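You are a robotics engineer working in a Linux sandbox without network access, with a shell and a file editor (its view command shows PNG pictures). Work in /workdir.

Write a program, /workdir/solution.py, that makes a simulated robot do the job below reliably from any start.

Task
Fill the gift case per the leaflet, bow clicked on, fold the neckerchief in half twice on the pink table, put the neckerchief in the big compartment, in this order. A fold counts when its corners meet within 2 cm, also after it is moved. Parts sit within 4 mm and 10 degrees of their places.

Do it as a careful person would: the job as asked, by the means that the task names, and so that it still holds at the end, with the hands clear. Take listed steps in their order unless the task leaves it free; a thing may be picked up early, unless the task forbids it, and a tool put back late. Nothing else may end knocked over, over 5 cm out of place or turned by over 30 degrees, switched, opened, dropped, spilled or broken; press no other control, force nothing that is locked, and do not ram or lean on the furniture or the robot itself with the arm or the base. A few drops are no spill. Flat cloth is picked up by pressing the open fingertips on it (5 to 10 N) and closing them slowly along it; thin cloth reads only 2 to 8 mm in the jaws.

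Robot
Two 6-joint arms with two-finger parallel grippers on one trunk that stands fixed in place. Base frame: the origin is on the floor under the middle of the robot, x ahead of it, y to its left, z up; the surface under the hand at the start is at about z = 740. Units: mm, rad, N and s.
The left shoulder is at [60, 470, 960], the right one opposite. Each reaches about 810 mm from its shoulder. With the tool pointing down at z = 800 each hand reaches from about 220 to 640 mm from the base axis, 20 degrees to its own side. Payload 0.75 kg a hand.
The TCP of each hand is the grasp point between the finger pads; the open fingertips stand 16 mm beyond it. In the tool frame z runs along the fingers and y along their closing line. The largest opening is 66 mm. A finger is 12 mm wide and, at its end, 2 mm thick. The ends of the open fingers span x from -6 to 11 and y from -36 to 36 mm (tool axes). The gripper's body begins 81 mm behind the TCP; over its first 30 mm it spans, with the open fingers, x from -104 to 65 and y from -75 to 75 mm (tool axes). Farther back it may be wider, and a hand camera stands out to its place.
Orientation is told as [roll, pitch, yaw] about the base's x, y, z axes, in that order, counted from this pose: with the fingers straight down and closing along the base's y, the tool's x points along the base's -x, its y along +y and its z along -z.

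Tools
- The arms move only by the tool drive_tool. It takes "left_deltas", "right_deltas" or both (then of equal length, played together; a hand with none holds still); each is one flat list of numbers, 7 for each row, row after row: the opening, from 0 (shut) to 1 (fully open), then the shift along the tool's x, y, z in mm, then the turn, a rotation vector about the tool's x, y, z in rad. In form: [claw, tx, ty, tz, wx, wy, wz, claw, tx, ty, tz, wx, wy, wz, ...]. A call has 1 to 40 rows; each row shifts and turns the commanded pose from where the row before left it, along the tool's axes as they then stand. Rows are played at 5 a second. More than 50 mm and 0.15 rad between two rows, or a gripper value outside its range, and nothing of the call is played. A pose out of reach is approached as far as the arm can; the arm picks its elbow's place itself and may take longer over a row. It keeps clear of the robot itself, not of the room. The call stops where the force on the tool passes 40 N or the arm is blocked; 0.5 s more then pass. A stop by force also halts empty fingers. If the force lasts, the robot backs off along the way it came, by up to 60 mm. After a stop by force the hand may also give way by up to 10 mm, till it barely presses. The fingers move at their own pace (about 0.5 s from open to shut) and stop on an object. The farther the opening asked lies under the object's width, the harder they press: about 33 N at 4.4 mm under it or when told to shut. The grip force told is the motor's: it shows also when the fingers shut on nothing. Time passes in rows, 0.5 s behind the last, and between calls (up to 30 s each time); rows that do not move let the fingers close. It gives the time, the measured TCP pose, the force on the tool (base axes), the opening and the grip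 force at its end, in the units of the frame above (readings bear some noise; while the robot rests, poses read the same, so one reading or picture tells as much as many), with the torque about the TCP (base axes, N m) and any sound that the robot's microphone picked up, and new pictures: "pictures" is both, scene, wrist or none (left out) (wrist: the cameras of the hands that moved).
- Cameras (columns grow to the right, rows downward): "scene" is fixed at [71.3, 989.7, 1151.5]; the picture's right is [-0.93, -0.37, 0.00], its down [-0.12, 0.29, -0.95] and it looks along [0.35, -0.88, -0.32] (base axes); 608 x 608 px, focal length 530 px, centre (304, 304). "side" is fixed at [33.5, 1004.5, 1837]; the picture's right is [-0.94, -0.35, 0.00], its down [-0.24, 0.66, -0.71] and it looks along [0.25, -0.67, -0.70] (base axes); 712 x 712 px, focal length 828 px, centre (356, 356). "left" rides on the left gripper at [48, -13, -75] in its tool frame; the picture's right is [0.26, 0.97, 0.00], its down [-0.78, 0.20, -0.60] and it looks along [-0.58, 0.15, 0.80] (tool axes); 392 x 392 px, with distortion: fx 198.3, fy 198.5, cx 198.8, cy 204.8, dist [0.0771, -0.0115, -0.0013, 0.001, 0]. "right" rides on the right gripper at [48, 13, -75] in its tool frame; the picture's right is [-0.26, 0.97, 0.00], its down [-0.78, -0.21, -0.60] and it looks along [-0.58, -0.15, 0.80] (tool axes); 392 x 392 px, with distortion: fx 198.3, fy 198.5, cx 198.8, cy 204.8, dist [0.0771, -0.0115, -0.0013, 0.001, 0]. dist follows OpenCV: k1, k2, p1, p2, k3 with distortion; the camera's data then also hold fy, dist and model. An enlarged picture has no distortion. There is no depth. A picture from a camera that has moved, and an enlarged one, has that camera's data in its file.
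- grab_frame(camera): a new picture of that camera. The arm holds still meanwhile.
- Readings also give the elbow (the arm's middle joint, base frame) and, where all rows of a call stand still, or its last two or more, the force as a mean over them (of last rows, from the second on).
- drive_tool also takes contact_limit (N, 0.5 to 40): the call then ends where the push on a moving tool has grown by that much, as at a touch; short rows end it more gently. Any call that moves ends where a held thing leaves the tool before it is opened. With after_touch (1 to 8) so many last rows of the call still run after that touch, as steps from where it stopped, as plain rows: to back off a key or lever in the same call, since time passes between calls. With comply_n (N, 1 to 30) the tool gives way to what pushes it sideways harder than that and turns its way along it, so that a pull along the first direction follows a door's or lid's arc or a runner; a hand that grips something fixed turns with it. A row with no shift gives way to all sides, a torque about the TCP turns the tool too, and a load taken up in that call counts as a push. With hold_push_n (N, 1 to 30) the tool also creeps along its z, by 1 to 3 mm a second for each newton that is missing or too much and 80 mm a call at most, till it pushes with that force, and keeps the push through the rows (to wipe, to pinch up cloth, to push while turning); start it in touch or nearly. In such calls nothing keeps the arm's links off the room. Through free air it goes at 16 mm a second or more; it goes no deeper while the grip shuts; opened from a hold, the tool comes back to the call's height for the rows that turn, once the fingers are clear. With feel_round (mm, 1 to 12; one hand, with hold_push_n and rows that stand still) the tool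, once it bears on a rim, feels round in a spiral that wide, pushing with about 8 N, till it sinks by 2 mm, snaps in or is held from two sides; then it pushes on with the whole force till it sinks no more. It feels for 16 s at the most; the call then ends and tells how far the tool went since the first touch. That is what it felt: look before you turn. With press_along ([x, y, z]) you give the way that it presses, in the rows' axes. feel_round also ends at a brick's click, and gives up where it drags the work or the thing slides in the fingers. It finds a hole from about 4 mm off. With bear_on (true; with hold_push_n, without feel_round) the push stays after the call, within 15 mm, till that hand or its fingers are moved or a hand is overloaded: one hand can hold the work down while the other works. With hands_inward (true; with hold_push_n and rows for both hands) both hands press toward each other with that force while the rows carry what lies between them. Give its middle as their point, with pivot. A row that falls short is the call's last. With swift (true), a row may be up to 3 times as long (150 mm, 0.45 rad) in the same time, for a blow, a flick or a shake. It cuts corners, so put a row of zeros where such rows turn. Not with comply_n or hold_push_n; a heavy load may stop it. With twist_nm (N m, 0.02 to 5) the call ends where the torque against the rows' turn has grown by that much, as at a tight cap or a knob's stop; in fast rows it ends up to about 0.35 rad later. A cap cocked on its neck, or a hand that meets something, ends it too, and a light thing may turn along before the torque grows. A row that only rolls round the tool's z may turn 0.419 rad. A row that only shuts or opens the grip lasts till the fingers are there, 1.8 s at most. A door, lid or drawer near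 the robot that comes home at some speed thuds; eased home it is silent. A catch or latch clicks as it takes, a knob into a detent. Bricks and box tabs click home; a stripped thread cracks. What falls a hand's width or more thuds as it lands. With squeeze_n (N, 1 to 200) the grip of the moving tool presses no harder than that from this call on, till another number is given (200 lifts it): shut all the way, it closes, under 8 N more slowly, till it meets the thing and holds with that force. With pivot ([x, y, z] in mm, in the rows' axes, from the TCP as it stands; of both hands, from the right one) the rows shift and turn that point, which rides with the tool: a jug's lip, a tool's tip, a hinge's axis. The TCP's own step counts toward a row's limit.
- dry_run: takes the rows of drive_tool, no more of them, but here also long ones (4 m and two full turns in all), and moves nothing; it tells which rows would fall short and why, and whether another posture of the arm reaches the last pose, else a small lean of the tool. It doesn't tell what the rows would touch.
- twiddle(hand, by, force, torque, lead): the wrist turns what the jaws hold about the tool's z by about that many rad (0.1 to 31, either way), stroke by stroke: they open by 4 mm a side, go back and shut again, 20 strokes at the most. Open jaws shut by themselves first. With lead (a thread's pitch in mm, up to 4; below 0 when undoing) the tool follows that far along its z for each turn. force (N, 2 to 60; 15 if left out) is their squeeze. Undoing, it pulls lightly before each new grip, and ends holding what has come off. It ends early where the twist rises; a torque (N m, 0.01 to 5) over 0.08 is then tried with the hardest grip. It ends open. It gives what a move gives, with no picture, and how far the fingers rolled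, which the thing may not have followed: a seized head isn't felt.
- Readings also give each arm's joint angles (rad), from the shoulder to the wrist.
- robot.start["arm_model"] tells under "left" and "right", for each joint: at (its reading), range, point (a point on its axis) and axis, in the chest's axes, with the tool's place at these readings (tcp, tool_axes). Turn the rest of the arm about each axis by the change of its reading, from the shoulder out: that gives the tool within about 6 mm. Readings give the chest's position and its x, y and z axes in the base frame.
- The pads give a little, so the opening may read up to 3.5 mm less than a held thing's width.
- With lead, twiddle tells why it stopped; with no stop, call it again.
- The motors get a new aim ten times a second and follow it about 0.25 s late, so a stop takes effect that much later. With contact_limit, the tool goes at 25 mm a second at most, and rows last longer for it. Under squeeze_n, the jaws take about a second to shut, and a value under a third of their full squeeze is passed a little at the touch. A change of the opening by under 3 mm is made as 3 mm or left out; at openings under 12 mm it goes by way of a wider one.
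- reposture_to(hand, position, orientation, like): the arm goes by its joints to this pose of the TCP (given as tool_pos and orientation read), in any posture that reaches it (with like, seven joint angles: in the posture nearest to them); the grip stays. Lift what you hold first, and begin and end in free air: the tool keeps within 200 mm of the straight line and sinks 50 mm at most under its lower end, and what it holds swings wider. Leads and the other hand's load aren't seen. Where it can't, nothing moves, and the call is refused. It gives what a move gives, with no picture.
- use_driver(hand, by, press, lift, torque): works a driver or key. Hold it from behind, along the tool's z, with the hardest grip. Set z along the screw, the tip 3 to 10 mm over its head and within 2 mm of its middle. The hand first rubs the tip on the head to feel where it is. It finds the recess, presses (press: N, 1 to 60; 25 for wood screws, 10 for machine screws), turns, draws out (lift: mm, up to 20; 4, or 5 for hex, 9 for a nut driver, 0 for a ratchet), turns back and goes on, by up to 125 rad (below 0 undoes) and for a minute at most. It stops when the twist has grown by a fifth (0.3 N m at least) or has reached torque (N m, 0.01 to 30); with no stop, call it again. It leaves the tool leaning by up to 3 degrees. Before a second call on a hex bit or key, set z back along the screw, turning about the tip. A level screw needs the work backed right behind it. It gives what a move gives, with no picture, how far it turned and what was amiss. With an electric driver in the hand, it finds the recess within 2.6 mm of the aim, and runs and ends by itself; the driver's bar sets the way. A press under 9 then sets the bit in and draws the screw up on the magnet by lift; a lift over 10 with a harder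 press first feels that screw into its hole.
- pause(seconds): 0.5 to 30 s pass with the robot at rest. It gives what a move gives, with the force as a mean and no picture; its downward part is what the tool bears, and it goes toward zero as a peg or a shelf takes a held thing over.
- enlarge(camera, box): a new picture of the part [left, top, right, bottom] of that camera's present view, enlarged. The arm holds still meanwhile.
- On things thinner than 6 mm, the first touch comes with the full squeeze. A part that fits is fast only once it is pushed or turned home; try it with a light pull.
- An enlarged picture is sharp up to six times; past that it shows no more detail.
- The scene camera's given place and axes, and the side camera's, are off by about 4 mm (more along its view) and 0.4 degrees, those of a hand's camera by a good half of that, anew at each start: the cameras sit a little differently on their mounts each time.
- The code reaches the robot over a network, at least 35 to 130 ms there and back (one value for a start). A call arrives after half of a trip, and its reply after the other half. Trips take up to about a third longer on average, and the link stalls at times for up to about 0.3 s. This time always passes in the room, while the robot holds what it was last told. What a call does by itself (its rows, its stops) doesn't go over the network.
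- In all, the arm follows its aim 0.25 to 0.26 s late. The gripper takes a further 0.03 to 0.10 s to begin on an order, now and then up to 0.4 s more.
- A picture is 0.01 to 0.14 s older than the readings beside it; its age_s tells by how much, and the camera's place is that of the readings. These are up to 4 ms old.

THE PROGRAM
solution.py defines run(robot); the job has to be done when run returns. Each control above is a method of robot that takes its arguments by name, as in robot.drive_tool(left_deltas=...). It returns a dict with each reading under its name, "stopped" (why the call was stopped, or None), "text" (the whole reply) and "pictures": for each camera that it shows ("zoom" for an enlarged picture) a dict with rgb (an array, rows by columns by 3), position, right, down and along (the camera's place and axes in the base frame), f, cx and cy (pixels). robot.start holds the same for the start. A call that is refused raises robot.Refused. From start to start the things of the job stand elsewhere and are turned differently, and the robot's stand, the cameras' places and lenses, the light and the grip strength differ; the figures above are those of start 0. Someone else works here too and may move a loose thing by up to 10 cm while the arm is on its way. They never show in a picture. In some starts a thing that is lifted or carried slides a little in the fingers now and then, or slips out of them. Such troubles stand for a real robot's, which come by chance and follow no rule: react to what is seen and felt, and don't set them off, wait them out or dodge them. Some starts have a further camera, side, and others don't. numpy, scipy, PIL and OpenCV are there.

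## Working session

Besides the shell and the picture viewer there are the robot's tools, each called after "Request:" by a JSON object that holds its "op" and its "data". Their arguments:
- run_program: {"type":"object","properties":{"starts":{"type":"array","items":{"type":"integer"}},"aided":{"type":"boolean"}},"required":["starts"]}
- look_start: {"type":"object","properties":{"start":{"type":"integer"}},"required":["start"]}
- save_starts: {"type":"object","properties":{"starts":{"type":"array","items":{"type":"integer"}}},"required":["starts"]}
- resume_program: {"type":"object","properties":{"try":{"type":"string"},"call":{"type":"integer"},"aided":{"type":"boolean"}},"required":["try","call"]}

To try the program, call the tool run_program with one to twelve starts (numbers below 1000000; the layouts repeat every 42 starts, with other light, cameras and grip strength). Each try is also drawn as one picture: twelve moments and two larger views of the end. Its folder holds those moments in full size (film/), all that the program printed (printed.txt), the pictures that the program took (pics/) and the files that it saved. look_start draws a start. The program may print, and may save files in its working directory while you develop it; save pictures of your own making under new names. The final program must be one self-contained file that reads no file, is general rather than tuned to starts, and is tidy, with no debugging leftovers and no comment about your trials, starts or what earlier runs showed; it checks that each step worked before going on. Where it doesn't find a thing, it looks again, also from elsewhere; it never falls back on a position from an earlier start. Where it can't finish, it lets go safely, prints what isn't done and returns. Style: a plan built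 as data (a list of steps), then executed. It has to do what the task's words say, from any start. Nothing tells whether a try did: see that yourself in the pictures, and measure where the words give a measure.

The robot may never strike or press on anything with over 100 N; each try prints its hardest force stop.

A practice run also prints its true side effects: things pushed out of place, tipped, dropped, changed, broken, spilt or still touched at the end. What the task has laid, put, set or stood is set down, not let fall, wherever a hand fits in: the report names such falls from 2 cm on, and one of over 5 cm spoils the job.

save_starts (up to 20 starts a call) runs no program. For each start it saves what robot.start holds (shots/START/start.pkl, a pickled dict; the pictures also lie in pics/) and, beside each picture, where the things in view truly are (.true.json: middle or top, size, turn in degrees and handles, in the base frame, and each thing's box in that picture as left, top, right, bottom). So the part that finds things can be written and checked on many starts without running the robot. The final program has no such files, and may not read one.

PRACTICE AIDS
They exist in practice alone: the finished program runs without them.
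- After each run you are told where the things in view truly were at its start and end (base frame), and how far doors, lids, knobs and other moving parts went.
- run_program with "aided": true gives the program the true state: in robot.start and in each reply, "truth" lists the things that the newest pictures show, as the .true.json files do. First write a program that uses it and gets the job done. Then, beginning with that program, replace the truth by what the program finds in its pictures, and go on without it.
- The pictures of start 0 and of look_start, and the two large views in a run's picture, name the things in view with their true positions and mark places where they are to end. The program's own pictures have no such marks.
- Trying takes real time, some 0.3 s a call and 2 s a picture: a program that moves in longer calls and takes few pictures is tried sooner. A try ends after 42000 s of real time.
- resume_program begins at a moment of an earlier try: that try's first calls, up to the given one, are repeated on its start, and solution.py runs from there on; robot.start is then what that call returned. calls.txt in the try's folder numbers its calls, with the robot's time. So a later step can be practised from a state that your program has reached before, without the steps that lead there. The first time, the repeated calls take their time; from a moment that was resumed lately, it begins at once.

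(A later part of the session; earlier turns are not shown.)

```bash
cd /workdir && cat src/s1_geometry.py src/s2_shapes.py src/sz_plan.py
```

```text
"""Fill the gift case, fold the neckerchief twice and lay it in the big compartment.

All things are known by shape and colour only.  Their places, and the errors of the arms and
cameras, are estimated together from outlines in the pictures.  Units: mm, rad, N.
"""
import contextlib
import copy
import functools
import itertools
import re

import cv2
import numpy as np
from numpy.linalg import inv, norm
from scipy.spatial import ConvexHull
from scipy.spatial.transform import Rotation

# ---------------------------------------------------------------------------------------------
# Geometry and kinematics
# ---------------------------------------------------------------------------------------------

TABLE_Z = 740.0
UP = np.array([0.0, 0.0, 1.0])
TOOL_DOWN = np.diag([-1.0, 1.0, -1.0, 1.0])
FINGERTIP = np.array([4.5, 0.0, 16.0])
FULL_OPENING = 66.0

SHOULDERS = {"left": np.array([60.0, 470.0, 960.0]), "right": np.array([60.0, -470.0, 960.0])}
LINKS = np.array([[0, 0, 0], [0, 0, 0], [59.5, 0, 300], [0, 0, 0], [0, 0, 300], [0, 0, 199.75]])
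AXES = np.eye(3)[[2, 1, 1, 2, 1, 2]]
JOINT_MIN = np.array([-3.05, -1.81, 0.45, -3.05, 0.15, -3.05])
JOINT_MAX = np.array([3.05, 1.22, 2.9, 3.05, 2.19, 3.05])


class Trouble(Exception):
    """A step did not work out."""


class Slipped(Trouble):
    """A move ended early, since something gave way between the fingers."""


def frame(shift=(0, 0, 0), turn=(0, 0, 0)):
    pose = np.eye(4)
    pose[:3, :3] = cv2.Rodrigues(np.array(turn, float))[0]
    pose[:3, 3] = shift
    return pose


def yawed(angle):
    return frame(turn=(0, 0, angle))


def raised(pose, height):
    return frame((0, 0, height)) @ pose


def apply(pose, points):
    return np.asarray(points, float) @ pose[:3, :3].T + pose[:3, 3]


def turn_of(pose):
    return Rotation.from_matrix(pose[:3, :3]).as_rotvec()


def heading(vector):
    return np.arctan2(vector[1], vector[0])


def unit(vector):
    return vector / (norm(vector, axis=-1, keepdims=True) + 1e-12)


def best_of(options, merit, enough):
    """The first option whose merit is enough, or else the best."""
    rated = []
    for option in options:
        rated.append((merit(option), option))
        if rated[-1][0] >= enough:
            break
    return max(rated, key=lambda entry: entry[0])[1]


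def between(start, end, count):
    """Evenly spaced poses after start, up to end."""
    shift, turn = end[:3, 3] - start[:3, 3], turn_of(inv(start) @ end)
    return [frame(shift * k / count) @ start @ frame(turn=turn * k / count) for k in range(1, count + 1)]


def line(start, end, step, turn_step=0.1):
    shift, turn = end[:3, 3] - start[:3, 3], turn_of(inv(start) @ end)
    return between(start, end, int(max(norm(shift) / step, norm(turn) / turn_step)) + 1)


def link_frames(side, joints):
    frames = [frame(SHOULDERS[side])]
    for link, axis, angle in zip(LINKS, AXES, joints):
        frames.append(frames[-1] @ frame(link, axis * angle))
    return frames[1:]


def joints_for(side, pose):
    """Elbow-up joint angles for a tool pose; beyond reach the arm comes out straight."""
    wrist = pose[:3, 3] - LINKS[5, 2] * pose[:3, 2] - SHOULDERS[side]
    upper, fore, crank = norm(LINKS[2]), LINKS[4, 2], np.arctan2(LINKS[2, 0], LINKS[2, 2])
    bend = np.arccos(np.clip((wrist @ wrist - upper ** 2 - fore ** 2) / (2 * upper * fore), -1, 1))
    waist = heading(wrist)
    shoulder = (np.arctan2(norm(wrist[:2]), wrist[2]) - crank
                - np.arctan2(fore * np.sin(bend), upper + fore * np.cos(bend)))
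    elbow = bend + crank
    rest = (yawed(waist) @ frame(turn=(0, shoulder + elbow, 0))).T @ pose
    return np.array([waist, shoulder, elbow, heading(rest[:, 2]), np.arccos(np.clip(rest[2, 2], -1, 1)),
                     np.arctan2(rest[2, 1], -rest[2, 0])])


def joint_axes(frames):
    return np.array([f[:3, :3] @ axis for f, axis in zip(frames, AXES)]), np.array([f[:3, 3] for f in frames])


def gravity_torques(frames):
    axes, origins = joint_axes(frames)
    torques = np.zeros(6)
    for link, mass, centre in ((1, 0.8, (20, 0, 220)), (3, 0.7, (0, 0, 170)), (5, 0.9, (-10, 0, -110))):
        arms = apply(frames[link], centre) - origins
        torques[:link + 1] += (9.81e-3 * mass * (arms[:, 0] * axes[:, 1] - arms[:, 1] * axes[:, 0]))[:link + 1]
    return torques


# ---------------------------------------------------------------------------------------------
# What things look like
# ---------------------------------------------------------------------------------------------

# Mean and spread of (red over green, blue over green, brightness), as logarithms, in a picture
# that is balanced on the table top.
TABLE_RGB = np.array([195.0, 152.0, 143.0])
COLOURS = {
    "table": ((0.23, -0.055, -0.08), (0.04, 0.035, 0.2)),
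    "wood": ((0.28, -0.19, -1.0), (0.075, 0.05, 0.27)),
    "cream": ((0.055, -0.125, 0.15), (0.035, 0.04, 0.2)),
    "gold": ((0.29, -0.7, -0.55), (0.08, 0.14, 0.35)),
    "rack": ((0.04, -0.01, -0.72), (0.06, 0.035, 0.35)),
    "ply": ((0.24, -0.34, -0.4), (0.05, 0.055, 0.4)),
    "card": ((0.085, -0.1, -0.2), (0.05, 0.04, 0.3)),
    "black": ((0.09, -0.06, -1.28), (0.06, 0.04, 0.25)),
    "green": ((-0.22, -0.28, -0.6), (0.16, 0.08, 0.3)),
    "blue": ((-0.04, 0.32, -0.75), (0.14, 0.14, 0.3)),
    "rose": ((0.9, 0.25, -0.62), (0.2, 0.09, 0.25)),
    "amber": ((0.47, -0.92, -0.7), (0.1, 0.22, 0.25)),
    "red": ((1.08, 0.1, -0.95), (0.28, 0.08, 0.35)),
    "paper": ((0.05, -0.07, 0.18), (0.04, 0.045, 0.2)),
    "purple": ((0.31, 0.32, -0.2), (0.09, 0.2, 0.25)),
}
PALE = {"cream", "card", "paper"}


def block(xs, ys, zs):
    return np.array(list(itertools.product(xs, ys, zs)), float)


def wall(xs, ys, height, radius):
    """A block whose top and upright edges are rounded."""
    points = []
    for rise, swing in itertools.product(np.radians([0, 30, 60, 90]), np.radians([0, 45, 90])):
        dx, dy, dz = radius * (1 - np.array([np.cos(rise) * np.cos(swing), np.cos(rise) * np.sin(swing),
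                                             np.sin(rise)]))
        points.append(block((xs[0] + dx, xs[1] - dx), (ys[0] + dy, ys[1] - dy), (0, height - dz)))
    return np.vstack(points)


def turned(profile, centre=(0, 0), sides=20):
    """A round solid from (radius, height) pairs."""
    angles = np.arange(sides) * 2 * np.pi / sides
    return np.array([(centre[0] + r * np.cos(a), centre[1] + r * np.sin(a), z) for r, z in profile for a in angles])


class Shape:
    """A union of convex solids, each given as (corner points, colour name or None)."""

    def __init__(self, solids):
        self.points = np.vstack([points for points, _ in solids])
        self.colours = np.array([colour or "" for _, colour in solids], "U8")
        self.low, self.high = self.points.min(0), self.points.max(0)
        self.middle, self.radius = (self.low + self.high) / 2, norm(self.high - self.low) / 2
        planes, edges, self.first_planes, first_point = [], [], [], 0
        for solid, (points, _) in enumerate(solids):
            hull = ConvexHull(points)
            _, firsts, faces = np.unique(hull.equations.round(5) + 0.0, axis=0, return_index=True,
                                         return_inverse=True)
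            faces = faces.ravel() + len(planes)
            self.first_planes.append(len(planes))
            planes += list(hull.equations[firsts])
            for (face, corner), other in np.ndenumerate(hull.neighbors):
                if faces[face] < faces[other]:
                    ends = np.delete(hull.simplices[face], corner) + first_point
                    edges.append([*ends, faces[face], faces[other], solid])
            first_point += len(points)
        self.planes, self.edges = np.array(planes), np.array(edges)

    def distances(self, points):
        """From each point to each solid; negative inside, too small off its corners."""
        return np.maximum.reduceat(points @ self.planes[:, :3].T + self.planes[:, 3], self.first_planes, 1)

    def cast(self, origin, rays):
        """How far each ray goes till it meets a solid, and which one that is."""
        slopes = rays @ self.planes[:, :3].T + 1e-12
        reach = -(self.planes[:, :3] @ origin + self.planes[:, 3]) / slopes
        enter = np.maximum.reduceat(np.where(slopes < 0, reach, -np.inf), self.first_planes, 1)
        leave = np.minimum.reduceat(np.where(slopes > 0, reach, np.inf), self.first_planes, 1)
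        enter[(enter >= leave) | (enter <= 0)] = np.inf
        return enter.min(1), enter.argmin(1)


def centred(x, y, z):
    return block((-x / 2, x / 2), (-y / 2, y / 2), (-z / 2, z / 2))


def sheet(length, width):
    return Shape([(centred(length, width, 1.1) + 0.55 * UP, "purple")])


def bottle(liquid, cap):
    return Shape([(turned([(19, -45), (19, 12.5), (12, 20)]), liquid),
                  (turned([(12.4, 20), (12.4, 42.5), (11.7, 44.3), (10, 45)]), cap)])


def petal(profile, width, eighths):
    """A flat solid from (radius, height) pairs, turned by so many eighths of a circle."""
    return apply(yawed(eighths * np.pi / 4), [(r, y, z) for r, z in profile for y in (-width / 2, width / 2)])


def fingers(opening):
    """Both fingers in the tool frame."""
    blade = np.vstack([block((-0.65, 9.7), (0, 0.25), (16,)), block((20.1,), (3.7, 22.5), (-35,)),
                       block((-25.9,), (7, 11), (-55,))])
    knuckle = np.vstack([block((21.4 + 7.1 * np.cos(a),), (9.6, 25), (-48.8 + 7.1 * np.sin(a),))
                         for a in np.radians([-10, 20, 50, 80, 110, 150, 200])])
    root = np.vstack([block((28.2,), (9.1, 26), (-49.8,)), block((-29,), (6, 25), (-55, -70)),
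                      block((23,), (9.1, 27), (-70,))])
    return Shape([((points + (0, opening / 2, 0)) * (1, side, 1), colour) for side in (1, -1)
                  for points, colour in ((blade, "black"), (knuckle, "black"), (root, None))])


# The case's frame lies on the table under its middle; x points to the wall with pin and clip.
FLOOR, RIM, PIN_X, CLIP_Y = 6.0, 36.0, 138.6, -60.0
CASE = Shape([(block((-135, 135), (-100, 100), (0, FLOOR)), "cream"),
              (wall((-142, -135), (-107, 107), RIM, 2.5), "wood"), (wall((135, 142), (-107, 107), RIM, 2.5), "wood"),
              (wall((-142, 142), (-107, -100), RIM, 2.5), "wood"), (wall((-142, 142), (100, 107), RIM, 2.5), "wood"),
              (turned([(2.5, RIM), (2.5, 43), (1.5, 44)], (PIN_X, 0), 12), "gold"),
              (block((135, 142), (-89, -31), (RIM, 50)), "gold")]
             + [(block((-135, -131), (y + 2.4 * s, y + 5.4 * s), (FLOOR, 34)), "wood")
                for y in (-50, 0, 50) for s in (1, -1)]
             + [(block((-79 + 2.9 * s, -79 + 5.9 * s), (96 * end, 100 * end), (FLOOR, 34)), "wood")
                for end in (1, -1) for s in (1, -1)])
LONG_RACK = Shape([(block((-110, 110), (-18, 18), (0, 18)), "rack")])
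SHORT_RACK = Shape([(block((-34, 34), (-66, 66), (0, 18)), "rack")])
LEVELS = {CASE: FLOOR, LONG_RACK: 18, SHORT_RACK: 18}  # where a part that falls on them comes to rest
LEAFLET = Shape([(np.vstack([block((0, 5), (-210, 210), (0,)), block((122, 127), (-210, 210), (265,))]), "paper"),
                 (np.vstack([block((8, 193), (-170, 170), (0,)), block((118,), (-170, 170), (230,))]), None)])
LEAFLET_FOOT = Shape([(block((0, 16), (-210, 210), (0, 10)), "paper")])
TABLE = Shape([(block((205, 955), (-900, 900), (TABLE_Z - 40, TABLE_Z)), "table")])
STAND = Shape([(block((-300, 160), (-700, 700), (760, 840)), None)])

# Each loose part's frame lies in its middle.
LONG_DIVIDER = Shape([(centred(199, 5, 38), "ply")]
                     + [(block((x - 5.4, x + 5.4), (2.5 * face, 6.5 * face), (-19, 9)), "wood")
                        for x in (-50, 0, 50) for face in (1, -1)])
SHORT_DIVIDER = Shape([(centred(53, 4, 38), "ply")])
CLOTH = sheet(340, 340)
CARD = Shape([(centred(50, 2, 42), "card")])
BOW = Shape([(turned([(8.1, -12), (8.1, 0)]), "red")]
            + [(petal([(3, 1.5), (12.5, -1.9), (16.5, -0.4), (19.2, 2.6), (17.8, 5), (13.4, 4.7)], 8.2, k), "red")
               for k in range(8)]
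            + [(petal([(3, 0), (14.4, 0.4), (15.4, 9.6), (13.9, 13), (7.8, 14.8), (0, 9.8)], 0.6, k + 0.5), "red")
               for k in range(8)])

# The rail that the fingers run on, and the arm's bulk, by the link that carries it.
RAIL = block((-20, 20), (-75, 75), (-70, -85, -100))
ARM_SHAPES = {1: Shape([(block((-35, 35), (-50, 50), (-120, 80)), None), (block((-20, 20), (-25, 25), (0, 300)), None)]),
              3: Shape([(block((-28, 28), (-48, 48), (-25, 110)), None), (block((-24, 24), (-30, 30), (110, 315)), None)]),
              5: Shape([(block((-33, 33), (-80, 80), (-102, -70)), None), (block((-28, 28), (-32, 32), (-205, -102)), None),
                        (block((-118, -25), (-26, 26), (-148, -97)), None), (block((49, 70), (-25, 25), (-102, -76)), None)])}


# ---------------------------------------------------------------------------------------------
# The plan
# ---------------------------------------------------------------------------------------------

def in_case(x, y, height, yaw=0.0):
    return frame((x, y, FLOOR + height), (0, 0, yaw))


CELL_X = -108.25
ONE_END_FIRST = [(0, 2.5, 40, 0.06), (0, 2.5, 29, 0.06), (0, -2.5, 27, 0.06), (0, -2.5, 21, 0.015), (0, 0, 20, 0)]
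ALONG_DIVIDER = [(-3, 0, 41), (-3, 0, 35), (1.4, 0, 33.5), (1.4, 0, 26), (0, 0, 21)]
INTO_CELL = [(0, 0, 42), (0, 0, 10)]
INTO_CLIP = [(0, 0, 16), (0, 0, 5)]
ONTO_PIN = [(0, 0, 11), (0, 0, 2)]
PLAN = [
    ("look round", survey, ()),
    ("draw the case near", draw_case_near, ()),
    ("long divider", fit_part, (LONG, Place(in_case(-79, 0, 19, QUARTER), ONE_END_FIRST, (1.5, 0)))),
    *[("short divider", fit_part, (SHORT, Place(in_case(CELL_X, y, 19), ALONG_DIVIDER, (0, 1.3))))
      for y in (50, 0, -50)],
    ("incense box", fit_part, (INCENSE, Place(in_case(CELL_X, -75.5, 39), INTO_CELL))),
    ("soap box", fit_part, (SOAP, Place(in_case(CELL_X, 75.5, 39), INTO_CELL))),
    ("amber oil bottle", fit_part, (AMBER, Place(in_case(CELL_X, -25, 45), INTO_CELL))),
    ("rose water bottle", fit_part, (ROSE, Place(in_case(CELL_X, 25, 45), INTO_CELL))),
    ("greeting card", fit_part, (GREETING, Place(in_case(PIN_X, CLIP_Y, 53, QUARTER), INTO_CLIP, (1.5, 0)))),
    ("bow", fit_part, (RIBBON, Place(in_case(PIN_X, 0, 42), ONTO_PIN, (1.5, 1.5), clicks=True))),
    ("first fold", fold_cloth, (Fold(1, 34, {"left": 23, "right": 17}, (-9, -4)),)),
    ("swing the neckerchief round", swing_round, ()),
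    ("second fold", fold_cloth, (Fold(2, 38, {"left": 21, "right": 26}, (-28, -8)),)),
    ("neckerchief into the big compartment", stow_cloth, ()),
    ("neckerchief clear of the walls", centre_cloth, ()),
]
TRIES = 6


def carry_out(world, name, action, arguments):
    """Repeats a step till its own checks pass; tells whether they did."""
    for _ in range(TRIES):
        try:
            let_go(world)
            action(world, *arguments)
            return True
        except (Trouble, world.robot.Refused) as trouble:
            print(f"{name}: {trouble}")
            note("TROUBLE", trouble)  # DEV
    return False


def clear_hands(world):
    for arm in world.arms.values():
        park(world, arm)


def run(robot):
    world = World(robot)
    undone = list(itertools.dropwhile(lambda step: carry_out(world, *step), PLAN))
    carry_out(world, "take the hands clear", clear_hands, ())
    print("Not done: " + ", ".join(name for name, _, _ in undone) if undone else "All done.")
```

```bash
cd /workdir && cat src/s5_arm.py src/s6_world.py src/s7_routes.py
```

```text
# ---------------------------------------------------------------------------------------------
# Moving an arm
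# ---------------------------------------------------------------------------------------------

class Arm:
    """Drives one soft arm: each joint is aimed past its goal by its sag and its friction."""
    SAG = np.array([0, -0.0025, -0.0015, -0.024, -0.005, 0])
    PLAY = np.array([0.0018, 0.0023, 0.001, 0.0024, 0.003, 0.0025])
    PLAY_PER_LOAD = np.array([0, 0.0015, 0.0013, 0, 0.004, 0])
    GIVE = 0.0028  # rad for each N m

    def __init__(self, robot, belief, side):
        self.robot, self.side, self.sign, self.tool = robot, side, np.sign(SHOULDERS[side][1]), Tool(belief, side)
        self.hand = Node(belief, self.tool, np.eye(4), np.zeros(6), name=side + " hand")
        self.grip, self.bias, self.held, self.heard = FULL_OPENING, np.zeros(6), None, ""
        self.read(robot.start)
        self.command, self.in_step = self.tool.joints, False

    def read(self, reply):
        if self.hand.shape is None or abs(reply[self.side + "_opening"] - self.tool.opening) > 0.05:
            self.hand.shape = fingers(reply[self.side + "_opening"])
        self.tool.read(reply)
        self.force = np.array(reply[self.side + "_ft_force"])  # DEV
        self.squeeze = reply[self.side + "_finger_force"]
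        self.heard += str(reply.get("heard", ""))

    def pose(self):
        return self.tool.pose()

    def shapes(self):
        frames = self.tool.frames()
        return [(shape, frames[link]) for link, shape in [*ARM_SHAPES.items(), (5, self.hand.shape)]]

    def tip(self):
        return apply(self.pose(), FINGERTIP)

    def leeway(self, pose):
        """How far the joints are from their limits at that pose."""
        joints = self.tool.readings_at(pose)
        return min((joints - JOINT_MIN).min(), (JOINT_MAX - joints).min())

    def reaches(self, pose):
        return self.leeway(pose) > 0.03

    def allowed(self, joints):
        """The nearest command that the robot takes: within the joints' ranges, and clear of its stand."""
        joints = np.clip(joints, JOINT_MIN - 0.1 * (JOINT_MIN > 0), JOINT_MAX)
        pose = link_frames(self.side, joints)[-1]
        lack = 22.5 - STAND.distances(apply(pose, RAIL)).min()
        return joints_for(self.side, frame((lack, 0, 0)) @ pose) if lack > 0 else joints

    def friction(self, joints):
        """The middle and half the width of the band of commands in which the joints stay there."""
        load = gravity_torques(link_frames(self.side, joints))
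        return joints + self.bias + self.SAG * load, self.PLAY + self.PLAY_PER_LOAD * abs(load)

    def aims(self, path):
        """Commands that first take up the play and then lead the joints along the path."""
        middle, play = self.friction(self.tool.joints)
        lead, last, aims = np.clip((self.command - middle) / play, -1, 1), self.tool.joints, []
        for joints in path:
            lead = np.clip(lead + (joints - last) / 0.001, -1, 1)
            if not aims:
                aims.append(middle + 0.8 * lead * play)
            middle, play = self.friction(joints)
            aims.append(middle + lead * play)
            last = joints
        return [self.allowed(aim) for aim in aims]

    def follow(self, path, grips=None, learn=0.0, **options):
        drive({self: path}, {self: grips}, learn, **options)

    def move(self, pose, step=8.0, learn=0.0, **options):
        """Goes in a straight line, by step mm a row."""
        self.follow([self.tool.readings_at(p) for p in line(self.pose(), pose, step)], learn=learn, **options)

    def settle(self, pose, tolerance=1.2, point=FINGERTIP, height=4.5):
        """Lines the point of the tool up over its goal.  It sinks with each try, to keep the play on one side."""
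        for attempt in range(5):
            goal = within_reach(self, raised(pose, height * (1 - attempt / 4)))
            self.move(goal, learn=0.5 if attempt else 0.75)
            miss = apply(self.pose(), point) - apply(goal, point)
            if norm(miss * (1, 1, 0.5)) < tolerance * (1 + attempt / 5):
                break
        note("settle", attempt, miss, turn_of(self.pose() @ inv(goal)) * 1e3)  # DEV

    def bent(self, joints, force):
        """The joint readings to aim at so that the hand, held at these, pushes with the force."""
        frames = link_frames(self.side, joints)
        axes, origins = joint_axes(frames)
        return joints + self.GIVE * np.cross(axes, frames[-1][:3, 3] - origins) @ force / 1000

    def push(self, force, path=None, grips=None):
        """Pushes on what the hand touches with the given force, and keeps that up along the poses of a path."""
        if path is None:
            self.follow([self.bent(self.tool.joints, share * force) for share in (0.4, 0.7, 1, 1)])
        else:
            self.follow([self.bent(self.tool.readings_at(pose), force) for pose in path], grips)

    def set_grip(self, opening, **options):
        self.grip = opening
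        self.read(self.robot.drive_tool(**{self.side + "_deltas": [opening / FULL_OPENING] + [0] * 6}, **options))

    def resync(self):
        """Makes the robot's commanded pose equal to ours again; in free air only."""
        command = np.clip(self.friction(self.tool.joints)[0], JOINT_MIN, JOINT_MAX)
        pose = link_frames(self.side, command)[-1]
        angles = Rotation.from_matrix((pose @ TOOL_DOWN)[:3, :3]).as_euler("xyz")
        with contextlib.suppress(self.robot.Refused):
            self.read(self.robot.reposture_to(hand=self.side, position=pose[:3, 3].tolist(), orientation=angles.tolist()))
            self.command, self.in_step = command, True


def drive(paths, grips, learn=0.0, **options):
    """Plays equally long paths of joint readings on one or both arms, with an opening for each step if given.

    learn is how much of the final miss goes into the arms' bias.
    """
    rows = {arm: [] for arm in paths}
    for k, aims in enumerate(zip(*[arm.aims(path) for arm, path in paths.items()])):
        legs = [[link_frames(arm.side, joints)[-1] for joints in (arm.command, aim)] for arm, aim in zip(paths, aims)]
        count = max(len(line(*leg, 48, 0.145)) for leg in legs)
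        for arm, aim, (start, end) in zip(paths, aims, legs):
            arm.command = aim
            if k and grips.get(arm) is not None:
                arm.grip = grips[arm][k - 1]
            shift, turn = (inv(start) @ end)[:3, 3] / count, turn_of(inv(start) @ end) / count
            rows[arm] += [[arm.grip / FULL_OPENING, *apply(frame(turn=-turn * i), shift), *turn] for i in range(count)]
    play(rows, **options)
    for arm, path in paths.items():
        arm.bias = np.clip(arm.bias + learn * (path[-1] - arm.tool.joints), -0.025, 0.025)


def play(rows, **options):
    """Sends equally many rows of drive_tool to one or both arms."""
    robot, count = next((arm.robot, len(own)) for arm, own in rows.items())
    for first in range(0, count, 40):
        deltas = {arm.side + "_deltas": np.ravel(own[first:first + 40]).tolist() for arm, own in rows.items()}
        reply = robot.drive_tool(**deltas, **options)
        for arm in rows:
            arm.grip = deltas[arm.side + "_deltas"][-7] * FULL_OPENING
            arm.read(reply)
        record(reply)  # DEV
        for arm in rows:
            if arm.side + " hand out of reach" in reply["text"]:
                arm.command, arm.in_step = arm.friction(arm.tool.joints)[0], False
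        short = max(map(float, re.findall(r"short by ([\d.]+) mm", reply["text"])), default=0)
        if reply["stopped"] or "now the measured one" in reply["text"] or short > 12:
            for arm in rows:
                arm.command, arm.in_step = arm.tool.joints, False
            raise (Slipped if "left the tool" in reply["text"] else Trouble)("the arm was stopped")


# ---------------------------------------------------------------------------------------------
# The workplace as the robot knows it
# ---------------------------------------------------------------------------------------------

def surface_points(shape, spacing):
    """Points along all edges of a shape."""
    starts, ends = shape.points[shape.edges[:, 0]], shape.points[shape.edges[:, 1]]
    points = np.vstack([np.linspace(a, b, int(norm(b - a) / spacing) + 2) for a, b in zip(starts, ends)])
    return points[np.unique((points / (spacing / 2)).round(), axis=0, return_index=True)[1]]


ARM_POINTS = {link: surface_points(ARM_SHAPES[link], 18) for link in (3, 5)}
FINGER_POINTS = surface_points(fingers(20), 9)


def hand_at(tip, yaw, lean=0.0, towards=None):
    """A tool pose by its fingertips' place; with lean they point out along the heading towards."""
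    towards = yaw if towards is None else towards
    return frame(tip, (0, 0, towards)) @ frame(turn=(0, -lean, 0)) @ yawed(yaw - towards) @ TOOL_DOWN @ frame(-FINGERTIP)


class World:
    def __init__(self, robot):
        self.robot, self.belief, self.dice = robot, Belief(), np.random.default_rng(0)
        self.arms = {side: Arm(robot, self.belief, side) for side in SHOULDERS}
        self.cameras, self.balances, self.first_views = {}, {}, {}
        self.case, self.cloth, self.racks, self.parts, self.things = None, None, [], [], []
        for name, picture in robot.start["pictures"].items():
            self.add_camera(name, picture)
        self.fixed_cameras = [name for name in self.cameras if name not in self.arms]

    def add_camera(self, name, picture):
        axes = Rotation.from_matrix(np.array([picture[key] for key in ("right", "down", "along")]).T)
        pose = frame(picture["position"], axes.as_rotvec())
        if name in self.arms:
            tool = self.arms[name].tool
            camera = Node(self.belief, tool, inv(tool.pose()) @ pose, (2.5, 2, 3.5, 0.004, 0.004, 0.004), name=name)
        else:
            camera = Node(self.belief, None, pose, (6, 6, 6, 0.006, 0.006, 0.006), name=name)
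        view = View(picture, camera)
        pixels = view.project(block(np.arange(230, 700, 10), np.arange(-450, 450, 10), [TABLE_Z]))
        colours = sample(view.rgb, pixels[view.shows(pixels)][None])[0]
        pink = (abs(tint(colours) - COLOURS["table"][0]) < (0.13, 0.18, 0.6)).all(1)
        self.cameras[name] = camera
        self.balances[name] = TABLE_RGB / np.median(colours[pink], 0) if pink.sum() > 50 else np.ones(3)
        self.first_views[name] = View(picture, camera, self.balances[name], self.arm_shapes())

    def other(self, arm):
        return next(other for other in self.arms.values() if other is not arm)

    def add(self, name, shape):
        return Node(self.belief, None, np.eye(4), np.zeros(6), shape, name)

    def forget(self, node):
        self.things = [thing for thing in self.things if thing is not node]

    def scene(self, without=None):
        """The things on the table and the furniture, as (shape, pose)."""
        return [(TABLE, np.eye(4)), (STAND, np.eye(4))] + [(node.shape, node.pose()) for node in self.things
                                                           if node is not without]

    def arm_shapes(self):
        return [entry for arm in self.arms.values() for entry in arm.shapes()]

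    def develop(self, name, picture):
        """A view in which the known things have their usual brightness."""
        view = View(picture, self.cameras[name], self.balances[name], self.arm_shapes())
        pixels = view.grid(24)
        colours, tints = cast(view, self.scene() + view.arms, pixels)[3], sample(view.tints, pixels[None])[0]
        excess = [0.0] * 10
        for colour, weight in (("table", 4), ("cream", 2), ("rack", 1), ("wood", 1), ("purple", 1)):
            misses = tints[colours == colour] - COLOURS[colour][0]
            excess += list(misses[norm(misses[:, :2], axis=1) < 0.12, 2]) * weight
        return View(picture, view.camera, self.balances[name] * np.exp(-1.1 * np.median(excess)), view.arms)

    def picture(self, name, points=None):
        """A new view from a camera, enlarged round the given points; None if it can't show them."""
        camera, whole = self.cameras[name], self.first_views[name]
        if points is None:
            return self.develop(name, self.robot.grab_frame(camera=name)["pictures"][name])
        pixels = whole.project(apply(whole.pose @ inv(camera.pose()), points))
        if not whole.shows(pixels).any():
            return None
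        pixels = np.clip(pixels, 0, whole.size)
        width = int(np.clip(np.ptp(pixels, axis=0).max() * 1.1 + 16, whole.size[0] / 6, whole.size.min()))
        corner = np.clip((pixels.min(0) + pixels.max(0) - width) / 2, 0, whole.size - width).astype(int)
        reply = self.robot.enlarge(camera=name, box=[*corner.tolist(), *(corner + width).tolist()])
        return self.develop(name, reply["pictures"]["zoom"])

    def pictures(self, arm, points=None):
        views = [self.picture(name, points) for name in self.fixed_cameras + [arm.side]]
        return [view for view in views if view]

    def fit(self, views, node, need=0.5):
        return fit(views, node, self.scene(node), self.dice, need)

    def choose(self, node, views, guesses, enough=np.inf):
        """Keeps the best confirmed of the guesses (bonus, pose or None for the present one, spread)."""
        before = best = (UNSEEN + 0.08, self.belief.mean, self.belief.cov, node.parent, node.anchor)
        for bonus, pose, spread in guesses:
            self.belief.mean, self.belief.cov = before[1].copy(), before[2].copy()
            node.parent, node.anchor = before[3:]
            if pose is None:
                node.loosen(spread)
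            else:
                node.put(None, pose, spread)
            share = self.fit(views, node, 0)
            note("candidate", node.name, node.pose()[:3, 3], bonus, share)  # DEV
            if share > UNSEEN and bonus + share > best[0]:
                best = (bonus + share, self.belief.mean, self.belief.cov, node.parent, node.anchor)
            if best[0] > enough:
                break
        _, self.belief.mean, self.belief.cov, node.parent, node.anchor = best
        return best is not before

    def identify(self, node, views, candidates, spread):
        """Puts the node at one of the candidates (score, pose), if the views confirm it."""
        least = max([0.04] + [0.5 * score for score, _ in candidates])
        guesses = [(0.5 * score - 0.05, pose, spread) for score, pose in candidates if score > least]
        found = self.choose(node, views, guesses)
        if found and node not in self.things:
            self.things.append(node)
        return found

    def track(self, node, views, spread, scales=(1, 4, 4, 12)):
        """Measures a node again that has likely moved by the spread, but maybe by much more."""
        return self.choose(node, views, [(-0.03 * np.log(scale), None, np.multiply(spread, scale))
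                                         for scale in scales], 0.7)


# ---------------------------------------------------------------------------------------------
# Finding a way
# ---------------------------------------------------------------------------------------------

class Room:
    """What one arm has to keep clear of."""

    def __init__(self, world, arm, ignore=(), alone=False):
        self.arm = arm
        solids = [(shape, np.eye(4)) for shape in (TABLE, STAND) if shape not in ignore]
        solids += [(node.shape, node.pose()) for node in world.things if node not in ignore and node is not arm.held]
        if not alone:
            solids += world.other(arm).shapes()
        self.solids = [(shape, inv(pose)) for shape, pose in solids]

    def gap(self, points, enough=30.0):
        gap = enough
        for shape, inverse in self.solids:
            local = apply(inverse, points)
            local = local[((local > shape.low - gap) & (local < shape.high + gap)).all(1)]
            if len(local):
                gap = min(gap, shape.distances(local).min())
        return gap

    def arm_gap(self, pose):
        return self.gap(arm_points(self.arm, pose))


def arm_points(arm, pose):
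    """Points on the forearm and on the hand's body."""
    frames = link_frames(arm.side, joints_for(arm.side, pose))
    return np.vstack([apply(frames[link], points) for link, points in ARM_POINTS.items()])


def finger_points(opening):
    return FINGER_POINTS + np.sign(FINGER_POINTS) * (0, opening / 2 - 10, 0)


def distance(arm, pose):
    return norm((pose[:3, 3] - SHOULDERS[arm.side])[:2])


def within_reach(arm, pose):
    """The pose, shifted level towards or away from the shoulder as little as it takes."""
    outwards = unit((pose[:3, 3] - LINKS[5, 2] * pose[:3, 2] - SHOULDERS[arm.side]) * (1, 1, 0))
    for shift in sorted(range(-400, 200, 5), key=abs):
        if arm.reaches(frame(outwards * shift) @ pose):
            return frame(outwards * shift) @ pose
    raise Trouble("out of reach")


def route(arm, goal, load, height, tuck):
    """Poses that lift the load to the height, swing it over, tucked in by so many mm, and lower it."""
    def lifted(pose):
        return raised(pose, max(0, TABLE_Z + height - apply(pose, load)[:, 2].min()))

    start = arm.pose()
    ends = [within_reach(arm, lifted(pose)) for pose in (start, goal)]
    first, last = (joints_for(arm.side, pose) for pose in ends)
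    count = int(max(norm(ends[1][:3, 3] - ends[0][:3, 3]) / 35, abs(last - first).max() / 0.13, tuck / 12)) + 1
    swing = []
    for share in np.arange(1, count) / count:
        pose = link_frames(arm.side, first + (last - first) * share)[-1]
        inwards = unit((SHOULDERS[arm.side] - pose[:3, 3]) * (1, 1, 0))
        swing.append(within_reach(arm, lifted(frame(inwards * tuck * np.sin(np.pi * share)) @ pose)))
    return line(start, ends[0], 22) + swing + ends[1:] + line(ends[1], goal, 18)


def travel(world, arm, goal):
    """Takes the hand to the goal, over and round whatever is in the way."""
    room, load = Room(world, arm), finger_points(max(arm.grip, arm.tool.opening))
    if arm.held:
        load = np.r_[load, apply(arm.held.local(), surface_points(arm.held.shape, 12))]

    def clearance(pose):
        return min(room.gap(apply(pose, load)), room.arm_gap(pose))

    wanted, routes = min(14, clearance(arm.pose()) - 1, clearance(goal) - 1), []
    lowest = 0 if norm((goal - arm.pose())[:2, 3]) < 20 else 62
    for tuck, height in itertools.product((0, 70, 140), (lowest, 90, 118, 170)):
        poses = route(arm, goal, load, height, tuck)
        routes.append((min(map(clearance, poses)), poses))
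        if routes[-1][0] >= wanted:
            break
    gap, poses = max(routes, key=lambda entry: entry[0])
    if gap < min(wanted, 3) - 2:
        raise Trouble("no free way for the arm")
    arm.follow([arm.tool.readings_at(pose) for pose in poses])


def park(world, arm):
    rest = hand_at(SHOULDERS[arm.side] * (1, 1.25, 1) + (250, 0, 0), 0)
    if norm(arm.pose()[:3, 3] - rest[:3, 3]) > 60:
        travel(world, arm, rest)


def make_way(world, arm):
    if not world.other(arm).held:
        park(world, world.other(arm))
```

```bash
cd /workdir && cat src/sb_cloth.py src/sc_folding.py
```

```text
# ---------------------------------------------------------------------------------------------
# Sliding, pinching and carrying the cloth
# ---------------------------------------------------------------------------------------------

LEANS = np.arange(0, 0.9, 0.01)


def on_top(pose, height=0.0, opening=20.0):
    """The tool pose with its lowest fingertip at that height."""
    return raised(pose, height - apply(pose, finger_points(opening))[:, 2].min())


def press_on(arm, pose, force, thickness, level=TABLE_Z):
    """Sets the fingertips on cloth of that thickness; the touch tells how high the hand truly is."""
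    arm.settle(raised(pose, 6), 1.5)
    arm.move(raised(pose, thickness - 1.2), step=3)
    arm.push(-force * UP)
    arm.tool.feel_height(arm.tip(), (on_top(arm.pose(), level + thickness, arm.grip) - arm.pose())[2, 3])
    note("touch", arm.side, (arm.pose() - pose)[:3, 3], turn_of(inv(pose) @ arm.pose()) * 1e3, arm.force)  # DEV


def room_round(world, pose, enough):
    """How far the cloth at that pose would be from the other things."""
    edges = apply(raised(pose, 2), surface_points(world.cloth.shape, 10))
    return min([enough] + [shape.distances(apply(inv(place), edges)).min() for shape, place in world.scene(world.cloth)[2:]])


def sliding_way(world, goal):
    """The cloth's poses on its way to the goal; it first backs off from what it would be pushed against."""
    start = world.cloth.pose()
    turns = [frame((-back, 0, 0)) @ start for back in (0, 20, 40, 60)]
    turn = best_of(turns, lambda turn: min(room_round(world, pose, 4) for pose in between(goal, turn, 8)), 4)
    return [start] + line(start, turn, 6) + line(turn, goal, 6, 0.04)


def slide(world, arm, goal, spot=(0, 0, 0)):
    """Moves the cloth over what it lies on, with the open fingertips pressed on a spot of it."""
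    way, room = sliding_way(world, goal), Room(world, arm, [world.cloth], alone=True)

    def cost(hand):
        poses = [pose @ hand for pose in way[::6] + [goal]]
        effort = sum(strain(arm, pose, 30) for pose in poses)
        return effort if effort < np.inf and min(map(room.arm_gap, poses)) > 10 else np.inf

    hand = min((on_top(hand_at(spot, yaw, lean)) for yaw in spins(8) for lean in (0, 0.3, -0.3, 0.6, -0.6)), key=cost)
    if cost(hand) == np.inf:
        raise Trouble("the neckerchief is out of reach")
    make_way(world, arm)
    arm.grip = FULL_OPENING
    travel(world, arm, within_reach(arm, raised(way[0] @ hand, 50)))
    press_on(arm, way[0] @ hand, 2, 0.7, goal[2, 3])
    arm.push(-2 * UP, [pose @ hand for pose in way[1:]])
    arm.move(within_reach(arm, raised(arm.pose(), 60)), step=12)
    world.cloth.put(None, goal, on_table(6, 0.08))


def smooth(world, arm, spot, tilt=0.013):
    """One fingertip holds the cloth down at the spot; the other, a little higher, strokes it out along the spot's x."""
    hand, openings = frame(turn=(0, -tilt, 0)) @ hand_at((0, 0, 0), -QUARTER), np.linspace(7, 64, 15)
    path = [spot @ frame((opening / 2, 0, tilt * opening / 2)) @ hand for opening in openings]
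    make_way(world, arm)
    arm.grip = openings[0]
    travel(world, arm, raised(path[0], 40))
    press_on(arm, path[0], 3, 2, spot[2, 3])
    arm.push(-3 * UP, path, openings)
    arm.move(raised(arm.pose(), 60))


def lay_ready(world, arm, goal, point, will_do=lambda: True):
    """Slides the cloth till a point of it, given in half lengths and widths, lies at the goal."""
    cloth = world.cloth
    for _ in range(5):
        look_at_cloth(world, arm)
        offset = frame(cloth.shape.high * (*point, 0))
        miss = inv(goal) @ cloth.pose() @ offset
        note("STAGE", miss[:2, 3], np.degrees(turn_of(miss)[2]))  # DEV
        if norm(miss[:2, 3]) < 10 and abs(turn_of(miss)[2]) < 0.08 and will_do():
            return
        slide(world, arm, goal @ inv(offset) @ yawed(-0.12 * turn_of(miss)[2]))  # it turns less than the hand
    raise Trouble("the neckerchief does not come to lie right")


def lean_into_reach(arm, pose):
    """The pose, leaned about its fingertips towards or away from the shoulder as little as it takes."""
    tip = apply(pose, FINGERTIP)
    axis = unit(np.cross(tip - SHOULDERS[arm.side], UP))
    leans = sorted(np.r_[LEANS, -LEANS[1:25]], key=abs)
    return best_of((frame(tip, axis * lean) @ frame(-tip) @ pose for lean in leans), arm.leeway, 0.07)


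def carry(goals, step=10.0, learn=0.0):
    """Takes the hands to their goals together, the fingertips in straight lines."""
    for _ in range(3):
        count, paths = max(len(line(arm.pose(), goal, step)) for arm, goal in goals.items()), {}
        for arm, goal in goals.items():
            tips = between(arm.pose() @ frame(FINGERTIP), goal @ frame(FINGERTIP), count)
            paths[arm] = [arm.tool.readings_at(lean_into_reach(arm, tip @ frame(-FINGERTIP))) for tip in tips]
        try:
            return drive(paths, {}, learn)
        except Slipped:
            note("CARRY STOP", [arm.tool.opening for arm in goals])  # DEV
            continue
    raise Trouble("the cloth keeps slipping")


class Pinch:
    """A hold on an edge of the cloth, at a frame whose x points inwards.  The hand is given in that frame."""
    OUTSIDE = 7

    def __init__(self, arm, edge, hand, opening, layers, creep=0.5):
        self.arm, self.edge, self.hand, self.opening, self.layers, self.creep = arm, edge, hand, opening, layers, creep
        self.force = 12 + 10 * norm(hand[:2, 2]) * (layers == 1)  # leaning fingers ride over one layer more easily

    def spot(self, opening=0.0):
        """Where the middle between the fingers is while they close."""
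        return self.edge @ frame((self.opening / 2 - self.OUTSIDE + self.creep * (self.opening - opening) / 2, 0, 0))

    def stroke(self, opening):
        """The hand tilts as it closes, so that the outer finger stays on the table and sweeps up all layers."""
        width = max(opening, 8)
        tilt = min((1 + 0.5 * self.layers - 0.7 * width / self.opening) / width, 0.17)
        return on_top(self.spot(width) @ frame(turn=(0, -tilt, 0)) @ self.hand, TABLE_Z + 0.2, width)

    def above(self, height):
        return raised(self.spot(self.opening) @ self.hand, height)


def holding(arm):
    return not arm.grip and arm.tool.opening > (0.5 if arm.squeeze > 1 else 1.3)


def gather(pinches):
    """Closes the fingers slowly along the table.  The robot may stop when the cloth slides past them: they go on."""
    for _ in range(4):
        opening = max(pinch.arm.tool.opening for pinch in pinches)
        openings, paths = np.r_[np.linspace(opening, 0, int(opening / 3) + 2)[1:], 0], {}
        for pinch in pinches:
            paths[pinch.arm] = [pinch.arm.bent(pinch.arm.tool.readings_at(pinch.stroke(gap)), -pinch.force * UP)
                                for gap in openings]
        with contextlib.suppress(Slipped):
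            drive(paths, dict.fromkeys(paths, openings * (openings > 9)), squeeze_n=200)
            note("SHUT", [(arm.tool.opening, arm.squeeze) for arm in paths])  # DEV
            return play(dict.fromkeys(paths, [[0] * 7] * 4), squeeze_n=15)
    raise Trouble("the cloth keeps slipping")


def pick_up(pinches):
    """Pinches the cloth and lifts it a little.

    Of two layers the crease is taken first: that raises the loose edges, so that the other hand gets both.
    """
    carry({pinch.arm: pinch.above(25) for pinch in pinches}, 15)
    for pinch in pinches:
        press_on(pinch.arm, pinch.stroke(pinch.opening), 12, 0.2)
    checkpoint(DEV["world"], "press%d" % pinches[0].layers, pinches)  # DEV
    for group in [[pinch] for pinch in pinches[::-1]] if pinches[0].layers == 2 else [pinches]:
        gather(group)
        carry({pinch.arm: pinch.spot() @ frame((0, -3 * pinch.arm.sign, 28)) @ pinch.hand for pinch in group}, 5)
        held(DEV["world"], "UP" + group[0].arm.side[0], pinches[0].edge, [pinches[0].arm])  # DEV
        if not all(holding(pinch.arm) for pinch in group):
            release([pinch.arm for pinch in pinches], group[0].opening)
            raise Trouble("the fingers get no hold of the neckerchief")
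    for pinch in pinches:
        if not pinch.arm.in_step:
            pinch.arm.resync()
    note("TEST", [pinch.arm.side[0] for pinch in pinches], [(pinch.arm.tool.opening, pinch.arm.squeeze) for pinch in pinches])  # DEV


def release(arms, opening):
    """Lets the pleats go without spreading them, and draws the fingers off along their length."""
    for arm in arms:
        arm.grip = opening
    play({arm: [[opening / FULL_OPENING] + [0] * 6] * 2 for arm in arms})
    for length, step in ((25, 3), (85, 15)):
        carry({arm: arm.pose() @ frame((0, 0, -length)) for arm in arms}, step)


def put_cloth_down(world):
    """Lowers the hands that are shut on the cloth as far as there is room, and lets it go."""
    rooms = {arm: Room(world, arm, [world.cloth], alone=True) for arm in world.arms.values()
             if not arm.grip and not arm.held}

    def has_room(arm, drop):
        pose = lean_into_reach(arm, raised(arm.pose(), -drop))
        return min(rooms[arm].gap(apply(pose, FINGER_POINTS)), rooms[arm].arm_gap(pose)) > 5

    if any(holding(arm) and arm.tool.opening < 8 for arm in rooms):
        drop = next(drop for drop in itertools.count(0, 5) if not all(has_room(arm, drop + 5) for arm in rooms))
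        carry({arm: raised(arm.pose(), -drop) for arm in rooms})
        release(rooms, 16)


# ---------------------------------------------------------------------------------------------
# Folding the cloth and putting it away
# ---------------------------------------------------------------------------------------------

class Fold:
    """Both hands take the near edge, so far in from its ends, and lay it on the far edge.

    They land off that by (x, y), since the pleats between the fingers unroll when they are let go.
    A hem of two layers stays curled: its open end is tipped forward as it lands, and then smoothed out.
    """

    def __init__(self, layers, opening, insets, landing):
        self.layers, self.opening, self.insets, self.landing, self.curls = layers, opening, insets, landing, layers > 1


def edge_hand(arm, lean):
    """In the cloth's frame: the hand that closes along x, with its camera on the left, leaning to its own side."""
    return on_top(hand_at((0, 0, 0), -QUARTER, arm.sign * lean))


def first_in_reach(pinches, others=()):
    """The first of the pinches that is in reach and keeps clear of the hands at the others."""
    hands = [arm_points(other.arm, other.above(0)) for other in others]
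    for pinch in pinches:
        if pinch.arm.leeway(pinch.above(30)) > 0.1 and pinch.arm.leeway(pinch.stroke(0)) > -0.07 and all(
                ARM_SHAPES[5].distances(apply(inv(pinch.above(height)), points)).min() > 24
                for points in hands for height in (0, 25)):
            return pinch
    raise Trouble("the neckerchief is out of reach")


def edge_pinches(fold, corners):
    """The least leaning pinches at the two corners, the right one first."""
    pinches = {}
    for arm in sorted(corners, key=lambda arm: arm.sign):
        edge = corners[arm] @ frame((0, -arm.sign * fold.insets[arm.side], 0))
        options = (Pinch(arm, edge, edge_hand(arm, lean), fold.opening, fold.layers) for lean in LEANS)
        pinches[arm] = first_in_reach(options, pinches.values())
    return pinches


def near_corners(world, pose):
    return {arm: pose @ frame(world.cloth.shape.high * (-1, arm.sign, 0)) for arm in world.arms.values()}


def take_near_edge(world, fold):
    """Each hand measures its corner of the near edge from close by and pinches it."""
    corners = near_corners(world, world.cloth.pose())
    for arm, pinch in edge_pinches(fold, corners).items():
        arm.grip = fold.opening
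        travel(world, arm, lean_into_reach(arm, frame((0, 30 * min(arm.sign, 0), 0)) @ pinch.above(50)))
        corners[arm] = find_corner(world, arm, corners[arm], (-1, arm.sign))
        near(world, "CORNER " + arm.side, corners[arm])  # DEV
    pinches = edge_pinches(fold, corners)
    pick_up(list(pinches.values()))
    held(world, "HELD", world.cloth.pose(), pinches)  # DEV
    return pinches


class Hem:
    """The edge that both hands hold.  Its way is told from the place where it is to land."""

    def __init__(self, world, fold, pinches):
        right, left = (pinch.spot() for pinch in pinches.values())
        self.world, self.fold = world, fold
        self.place, self.half = between(left, right, 2)[0], norm((left - right)[:3, 3]) / 2
        self.hands = {arm: pinch.hand for arm, pinch in pinches.items()}
        self.reach, self.tipped = self.half + fold.insets["right"], False

    def pose(self, arm, x, y, z):
        """The hand at its end of the hem, turned a little if it has to keep clear of the case."""
        room = Room(self.world, arm, [self.world.cloth], alone=True)
        spot = self.place @ frame((x, y + arm.sign * (self.half + 1), z))
        hand = on_top(frame(turn=(0, 0.7 * (self.tipped and arm.side == "right"), 0)) @ self.hands[arm])
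        poses = [spot @ yawed(turn) @ hand for turn in (0, 0.08, -0.08, 0.16, -0.16, 0.3, -0.3)]
        return best_of(poses, lambda pose: room.arm_gap(lean_into_reach(arm, pose)), 15)

    def go(self, x, y, z, step=10.0, learn=0.0):
        carry({arm: self.pose(arm, x, y, z) for arm in self.hands}, step, learn)
        if z > 30 and not all(map(holding, self.hands)):
            raise Trouble("the neckerchief has slipped out")

    def far_corners(self, behind):
        """Where the hands' cameras see the far corners.  One that is covered is taken to lie under the landing place."""
        for arm in self.hands:
            corner = self.place @ frame((0, arm.sign * self.reach, 0))
            with contextlib.suppress(Trouble):
                corner = find_corner(self.world, arm, corner, (1, arm.sign), behind)
            yield corner

    def aim(self, behind):
        """Follows the far corners, which creep along while the cloth is lifted."""
        right, left = self.far_corners(behind)
        turn = np.clip(heading((inv(right) @ left)[:, 3]) - QUARTER, -0.2, 0.2)
        self.place = right @ yawed(turn) @ frame((0, self.reach, 0))
        near(self.world, "SEEN left", left), near(self.world, "SEEN right", right)  # DEV

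    def land(self):
        """From high up, lays the lower half out and the upper on it; tells whether the far edge has stayed put."""
        x, y = self.fold.landing
        for behind, height in ((60, 174), (90, 168)):
            self.aim(behind)
            self.go(-177, 0, height)
        self.go(x - 101, 0, 135)
        self.go(x - 51, y, 100, 8, 0.7)
        self.aim(25)
        self.tipped = self.fold.curls
        self.go(x - 16, y, 54, 8, 0.7)
        self.go(x - 2, y, 24, 6, 0.7)
        checkpoint(self.world, "over%d" % self.fold.layers, self)  # DEV
        self.go(x, y, 2.5 + 1.2 * self.fold.layers)
        hem_result(self.world, "LAND", self)  # DEV
        self.tipped = False
        ahead = [(inv(self.place) @ corner)[0, 3] for corner in self.far_corners(45)]
        note("COVER%d" % self.fold.layers, ints(ahead), true(self.world) is not None and ints(apply(inv(self.place), DEV["corners"])[:, 0]))  # DEV
        return max(ahead) < 14


def lay_over(world, hem):
    """Lifts the hem high, so that the far edge creeps into reach, and lays it on that edge."""
    aside = np.clip(apply(inv(hem.place), world.case.pose()[:3, 3] + (20, -166, 0))[1] - hem.half, -40, 40)
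    for height in (50, 120, 210):
        hem.go(0, aside * (height > 50), height)
    hem.place = hem.place @ frame((130, aside, 0))
    for tries_left in (2, 1, 0):
        if hem.land() or not tries_left:
            break
        note("RETRY landing")  # DEV
        for x, height in ((-40, 54), (-130, 150), (-130, 210)):
            hem.go(x, 0, height)
    release(hem.hands, 7)
    hem_result(world, "REL", hem)  # DEV
    world.cloth.layers *= 2
    world.cloth.put(None, hem.place @ frame((-80, 0, 0), (0, 0, 0 if hem.fold.curls else QUARTER)), np.zeros(6))
    if hem.fold.curls:
        smooth(world, world.arms["right"], hem.place @ frame((*hem.fold.landing, 0)) @ frame((-23, -hem.half - 7, 0)))
        hem_result(world, "END", hem)  # DEV


def beside_case(world, x, y, gap):
    """A place on the table, moved sideways as far as the gap to the case's middle and the table's edge demand."""
    return x, np.clip(y, *(world.case.pose()[1, 3] - gap - (185, 0))), TABLE_Z


def room_behind(world, fold, pose):
    """How much nearer to the robot's stand the hands could come when they pinch the cloth at that pose."""
    hands = []
    for arm, pinch in edge_pinches(fold, near_corners(world, pose)).items():
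        hand = pinch.stroke(pinch.opening)
        hands += [hand, link_frames(arm.side, arm.tool.readings_at(hand))[-1]]
    return min(STAND.distances(apply(hand, ARM_POINTS[5])).min() for hand in hands) - 12


def folding_place(world, fold):
    """Where the near left corner is to lie: turned to the left arm and well out, as far as the leaflet allows."""
    def room(corner):
        pose = corner @ frame(world.cloth.shape.high * (1, -1, 0))
        behind = room_behind(world, fold, pose)
        return behind > 5, min(room_round(world, frame((-20, 0, 0)) @ pose, 32) - 20, behind)

    return max((frame(beside_case(world, 286 - 2.5 * k, -145, 211), (0, 0, max(0.22 - 0.02 * k, 0.03))) for k in range(16)),
               key=room)


def fold_cloth(world, fold):
    cloth, arm = world.cloth, world.arms["right"]
    if cloth.layers == fold.layers:
        note("PLACE", folding_place(world, fold)[:2, 3])  # DEV
        lay_ready(world, arm, folding_place(world, fold), (-1, 1), lambda: room_behind(world, fold, cloth.pose()) > 0)
        lay_over(world, Hem(world, fold, take_near_edge(world, fold)))
    look_at_cloth(world, arm)
    checkpoint(world, "fold%d" % fold.layers)  # DEV


def swing_round(world):
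    """Draws the far end of the strip round, so that it can be turned without meeting the case."""
    slide(world, world.arms["right"], frame(beside_case(world, world.cloth.pose()[0, 3] + 35, -270, 336)), (120, -15, 0))


def compartment(world):
    """The frame at the middle of the big compartment's floor whose x points to the folding place."""
    return world.case.pose() @ frame((28, 0, FLOOR), (0, 0, -QUARTER))


def stow_cloth(world):
    """Takes the packet by its last crease and draws it over the wall, so low that it stays flat."""
    cloth, middle, right = world.cloth, compartment(world), world.arms["right"]
    arm = right if distance(right, middle) < 692 else world.arms["left"]
    lay_ready(world, right, middle @ frame((157, 0, -FLOOR)), (-1, 0))
    result(world, "FLAT", cloth.pose())  # DEV
    checkpoint(world, "ready")  # DEV
    crease = cloth.pose() @ frame((-cloth.shape.high[0], 0, 0))
    pinch = first_in_reach(Pinch(arm, crease, on_top(hand_at((0, 0, 0), QUARTER, lean)), 34, 3, 0.7) for lean in LEANS)
    make_way(world, arm)
    arm.grip = pinch.opening
    travel(world, arm, lean_into_reach(arm, pinch.above(60)))
    pick_up([pinch])
    carry({arm: middle @ frame((135, 0, 56)) @ pinch.hand}, 8)
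    if not holding(arm):
        raise Trouble("it has slipped out")
    for x, z in ((75, 52), (20, 39), (max(-42, distance(arm, middle) - 716), 10)):
        carry({arm: middle @ on_top(hand_at((x, 0, 0), QUARTER), z)}, 8)
        note("GAP", filled(world, arm))  # DEV
    release([arm], 16)
    cloth.put(None, middle, np.zeros(6))
    result(world, "INCASE", middle)  # DEV


def centre_cloth(world):
    """Sees to it that the packet lies on the compartment's floor, clear of the walls."""
    middle = compartment(world)
    arm = min(world.arms.values(), key=lambda arm: distance(arm, middle))
    points = apply(inv(middle), silhouette(world, list(views_of_cloth(world, arm)), middle[2, 3])[0]) * (1, 1, 0)
    inside = points[abs(points).max(1) < 90]
    if len(inside) < 1500:
        raise Trouble("it does not lie in the compartment")
    miss = (points.min(0) + points.max(0)) / 2
    note("INSIDE", points.min(0), points.max(0), len(inside))  # DEV
    if norm(miss) > 24 or len(inside) < 3200:
        world.cloth.put(None, middle @ frame(miss), np.zeros(6))
        slide(world, arm, middle, inside.mean(0) - miss)
        result(world, "SLID", middle)  # DEV
        raise Trouble("it lay against a wall")
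```

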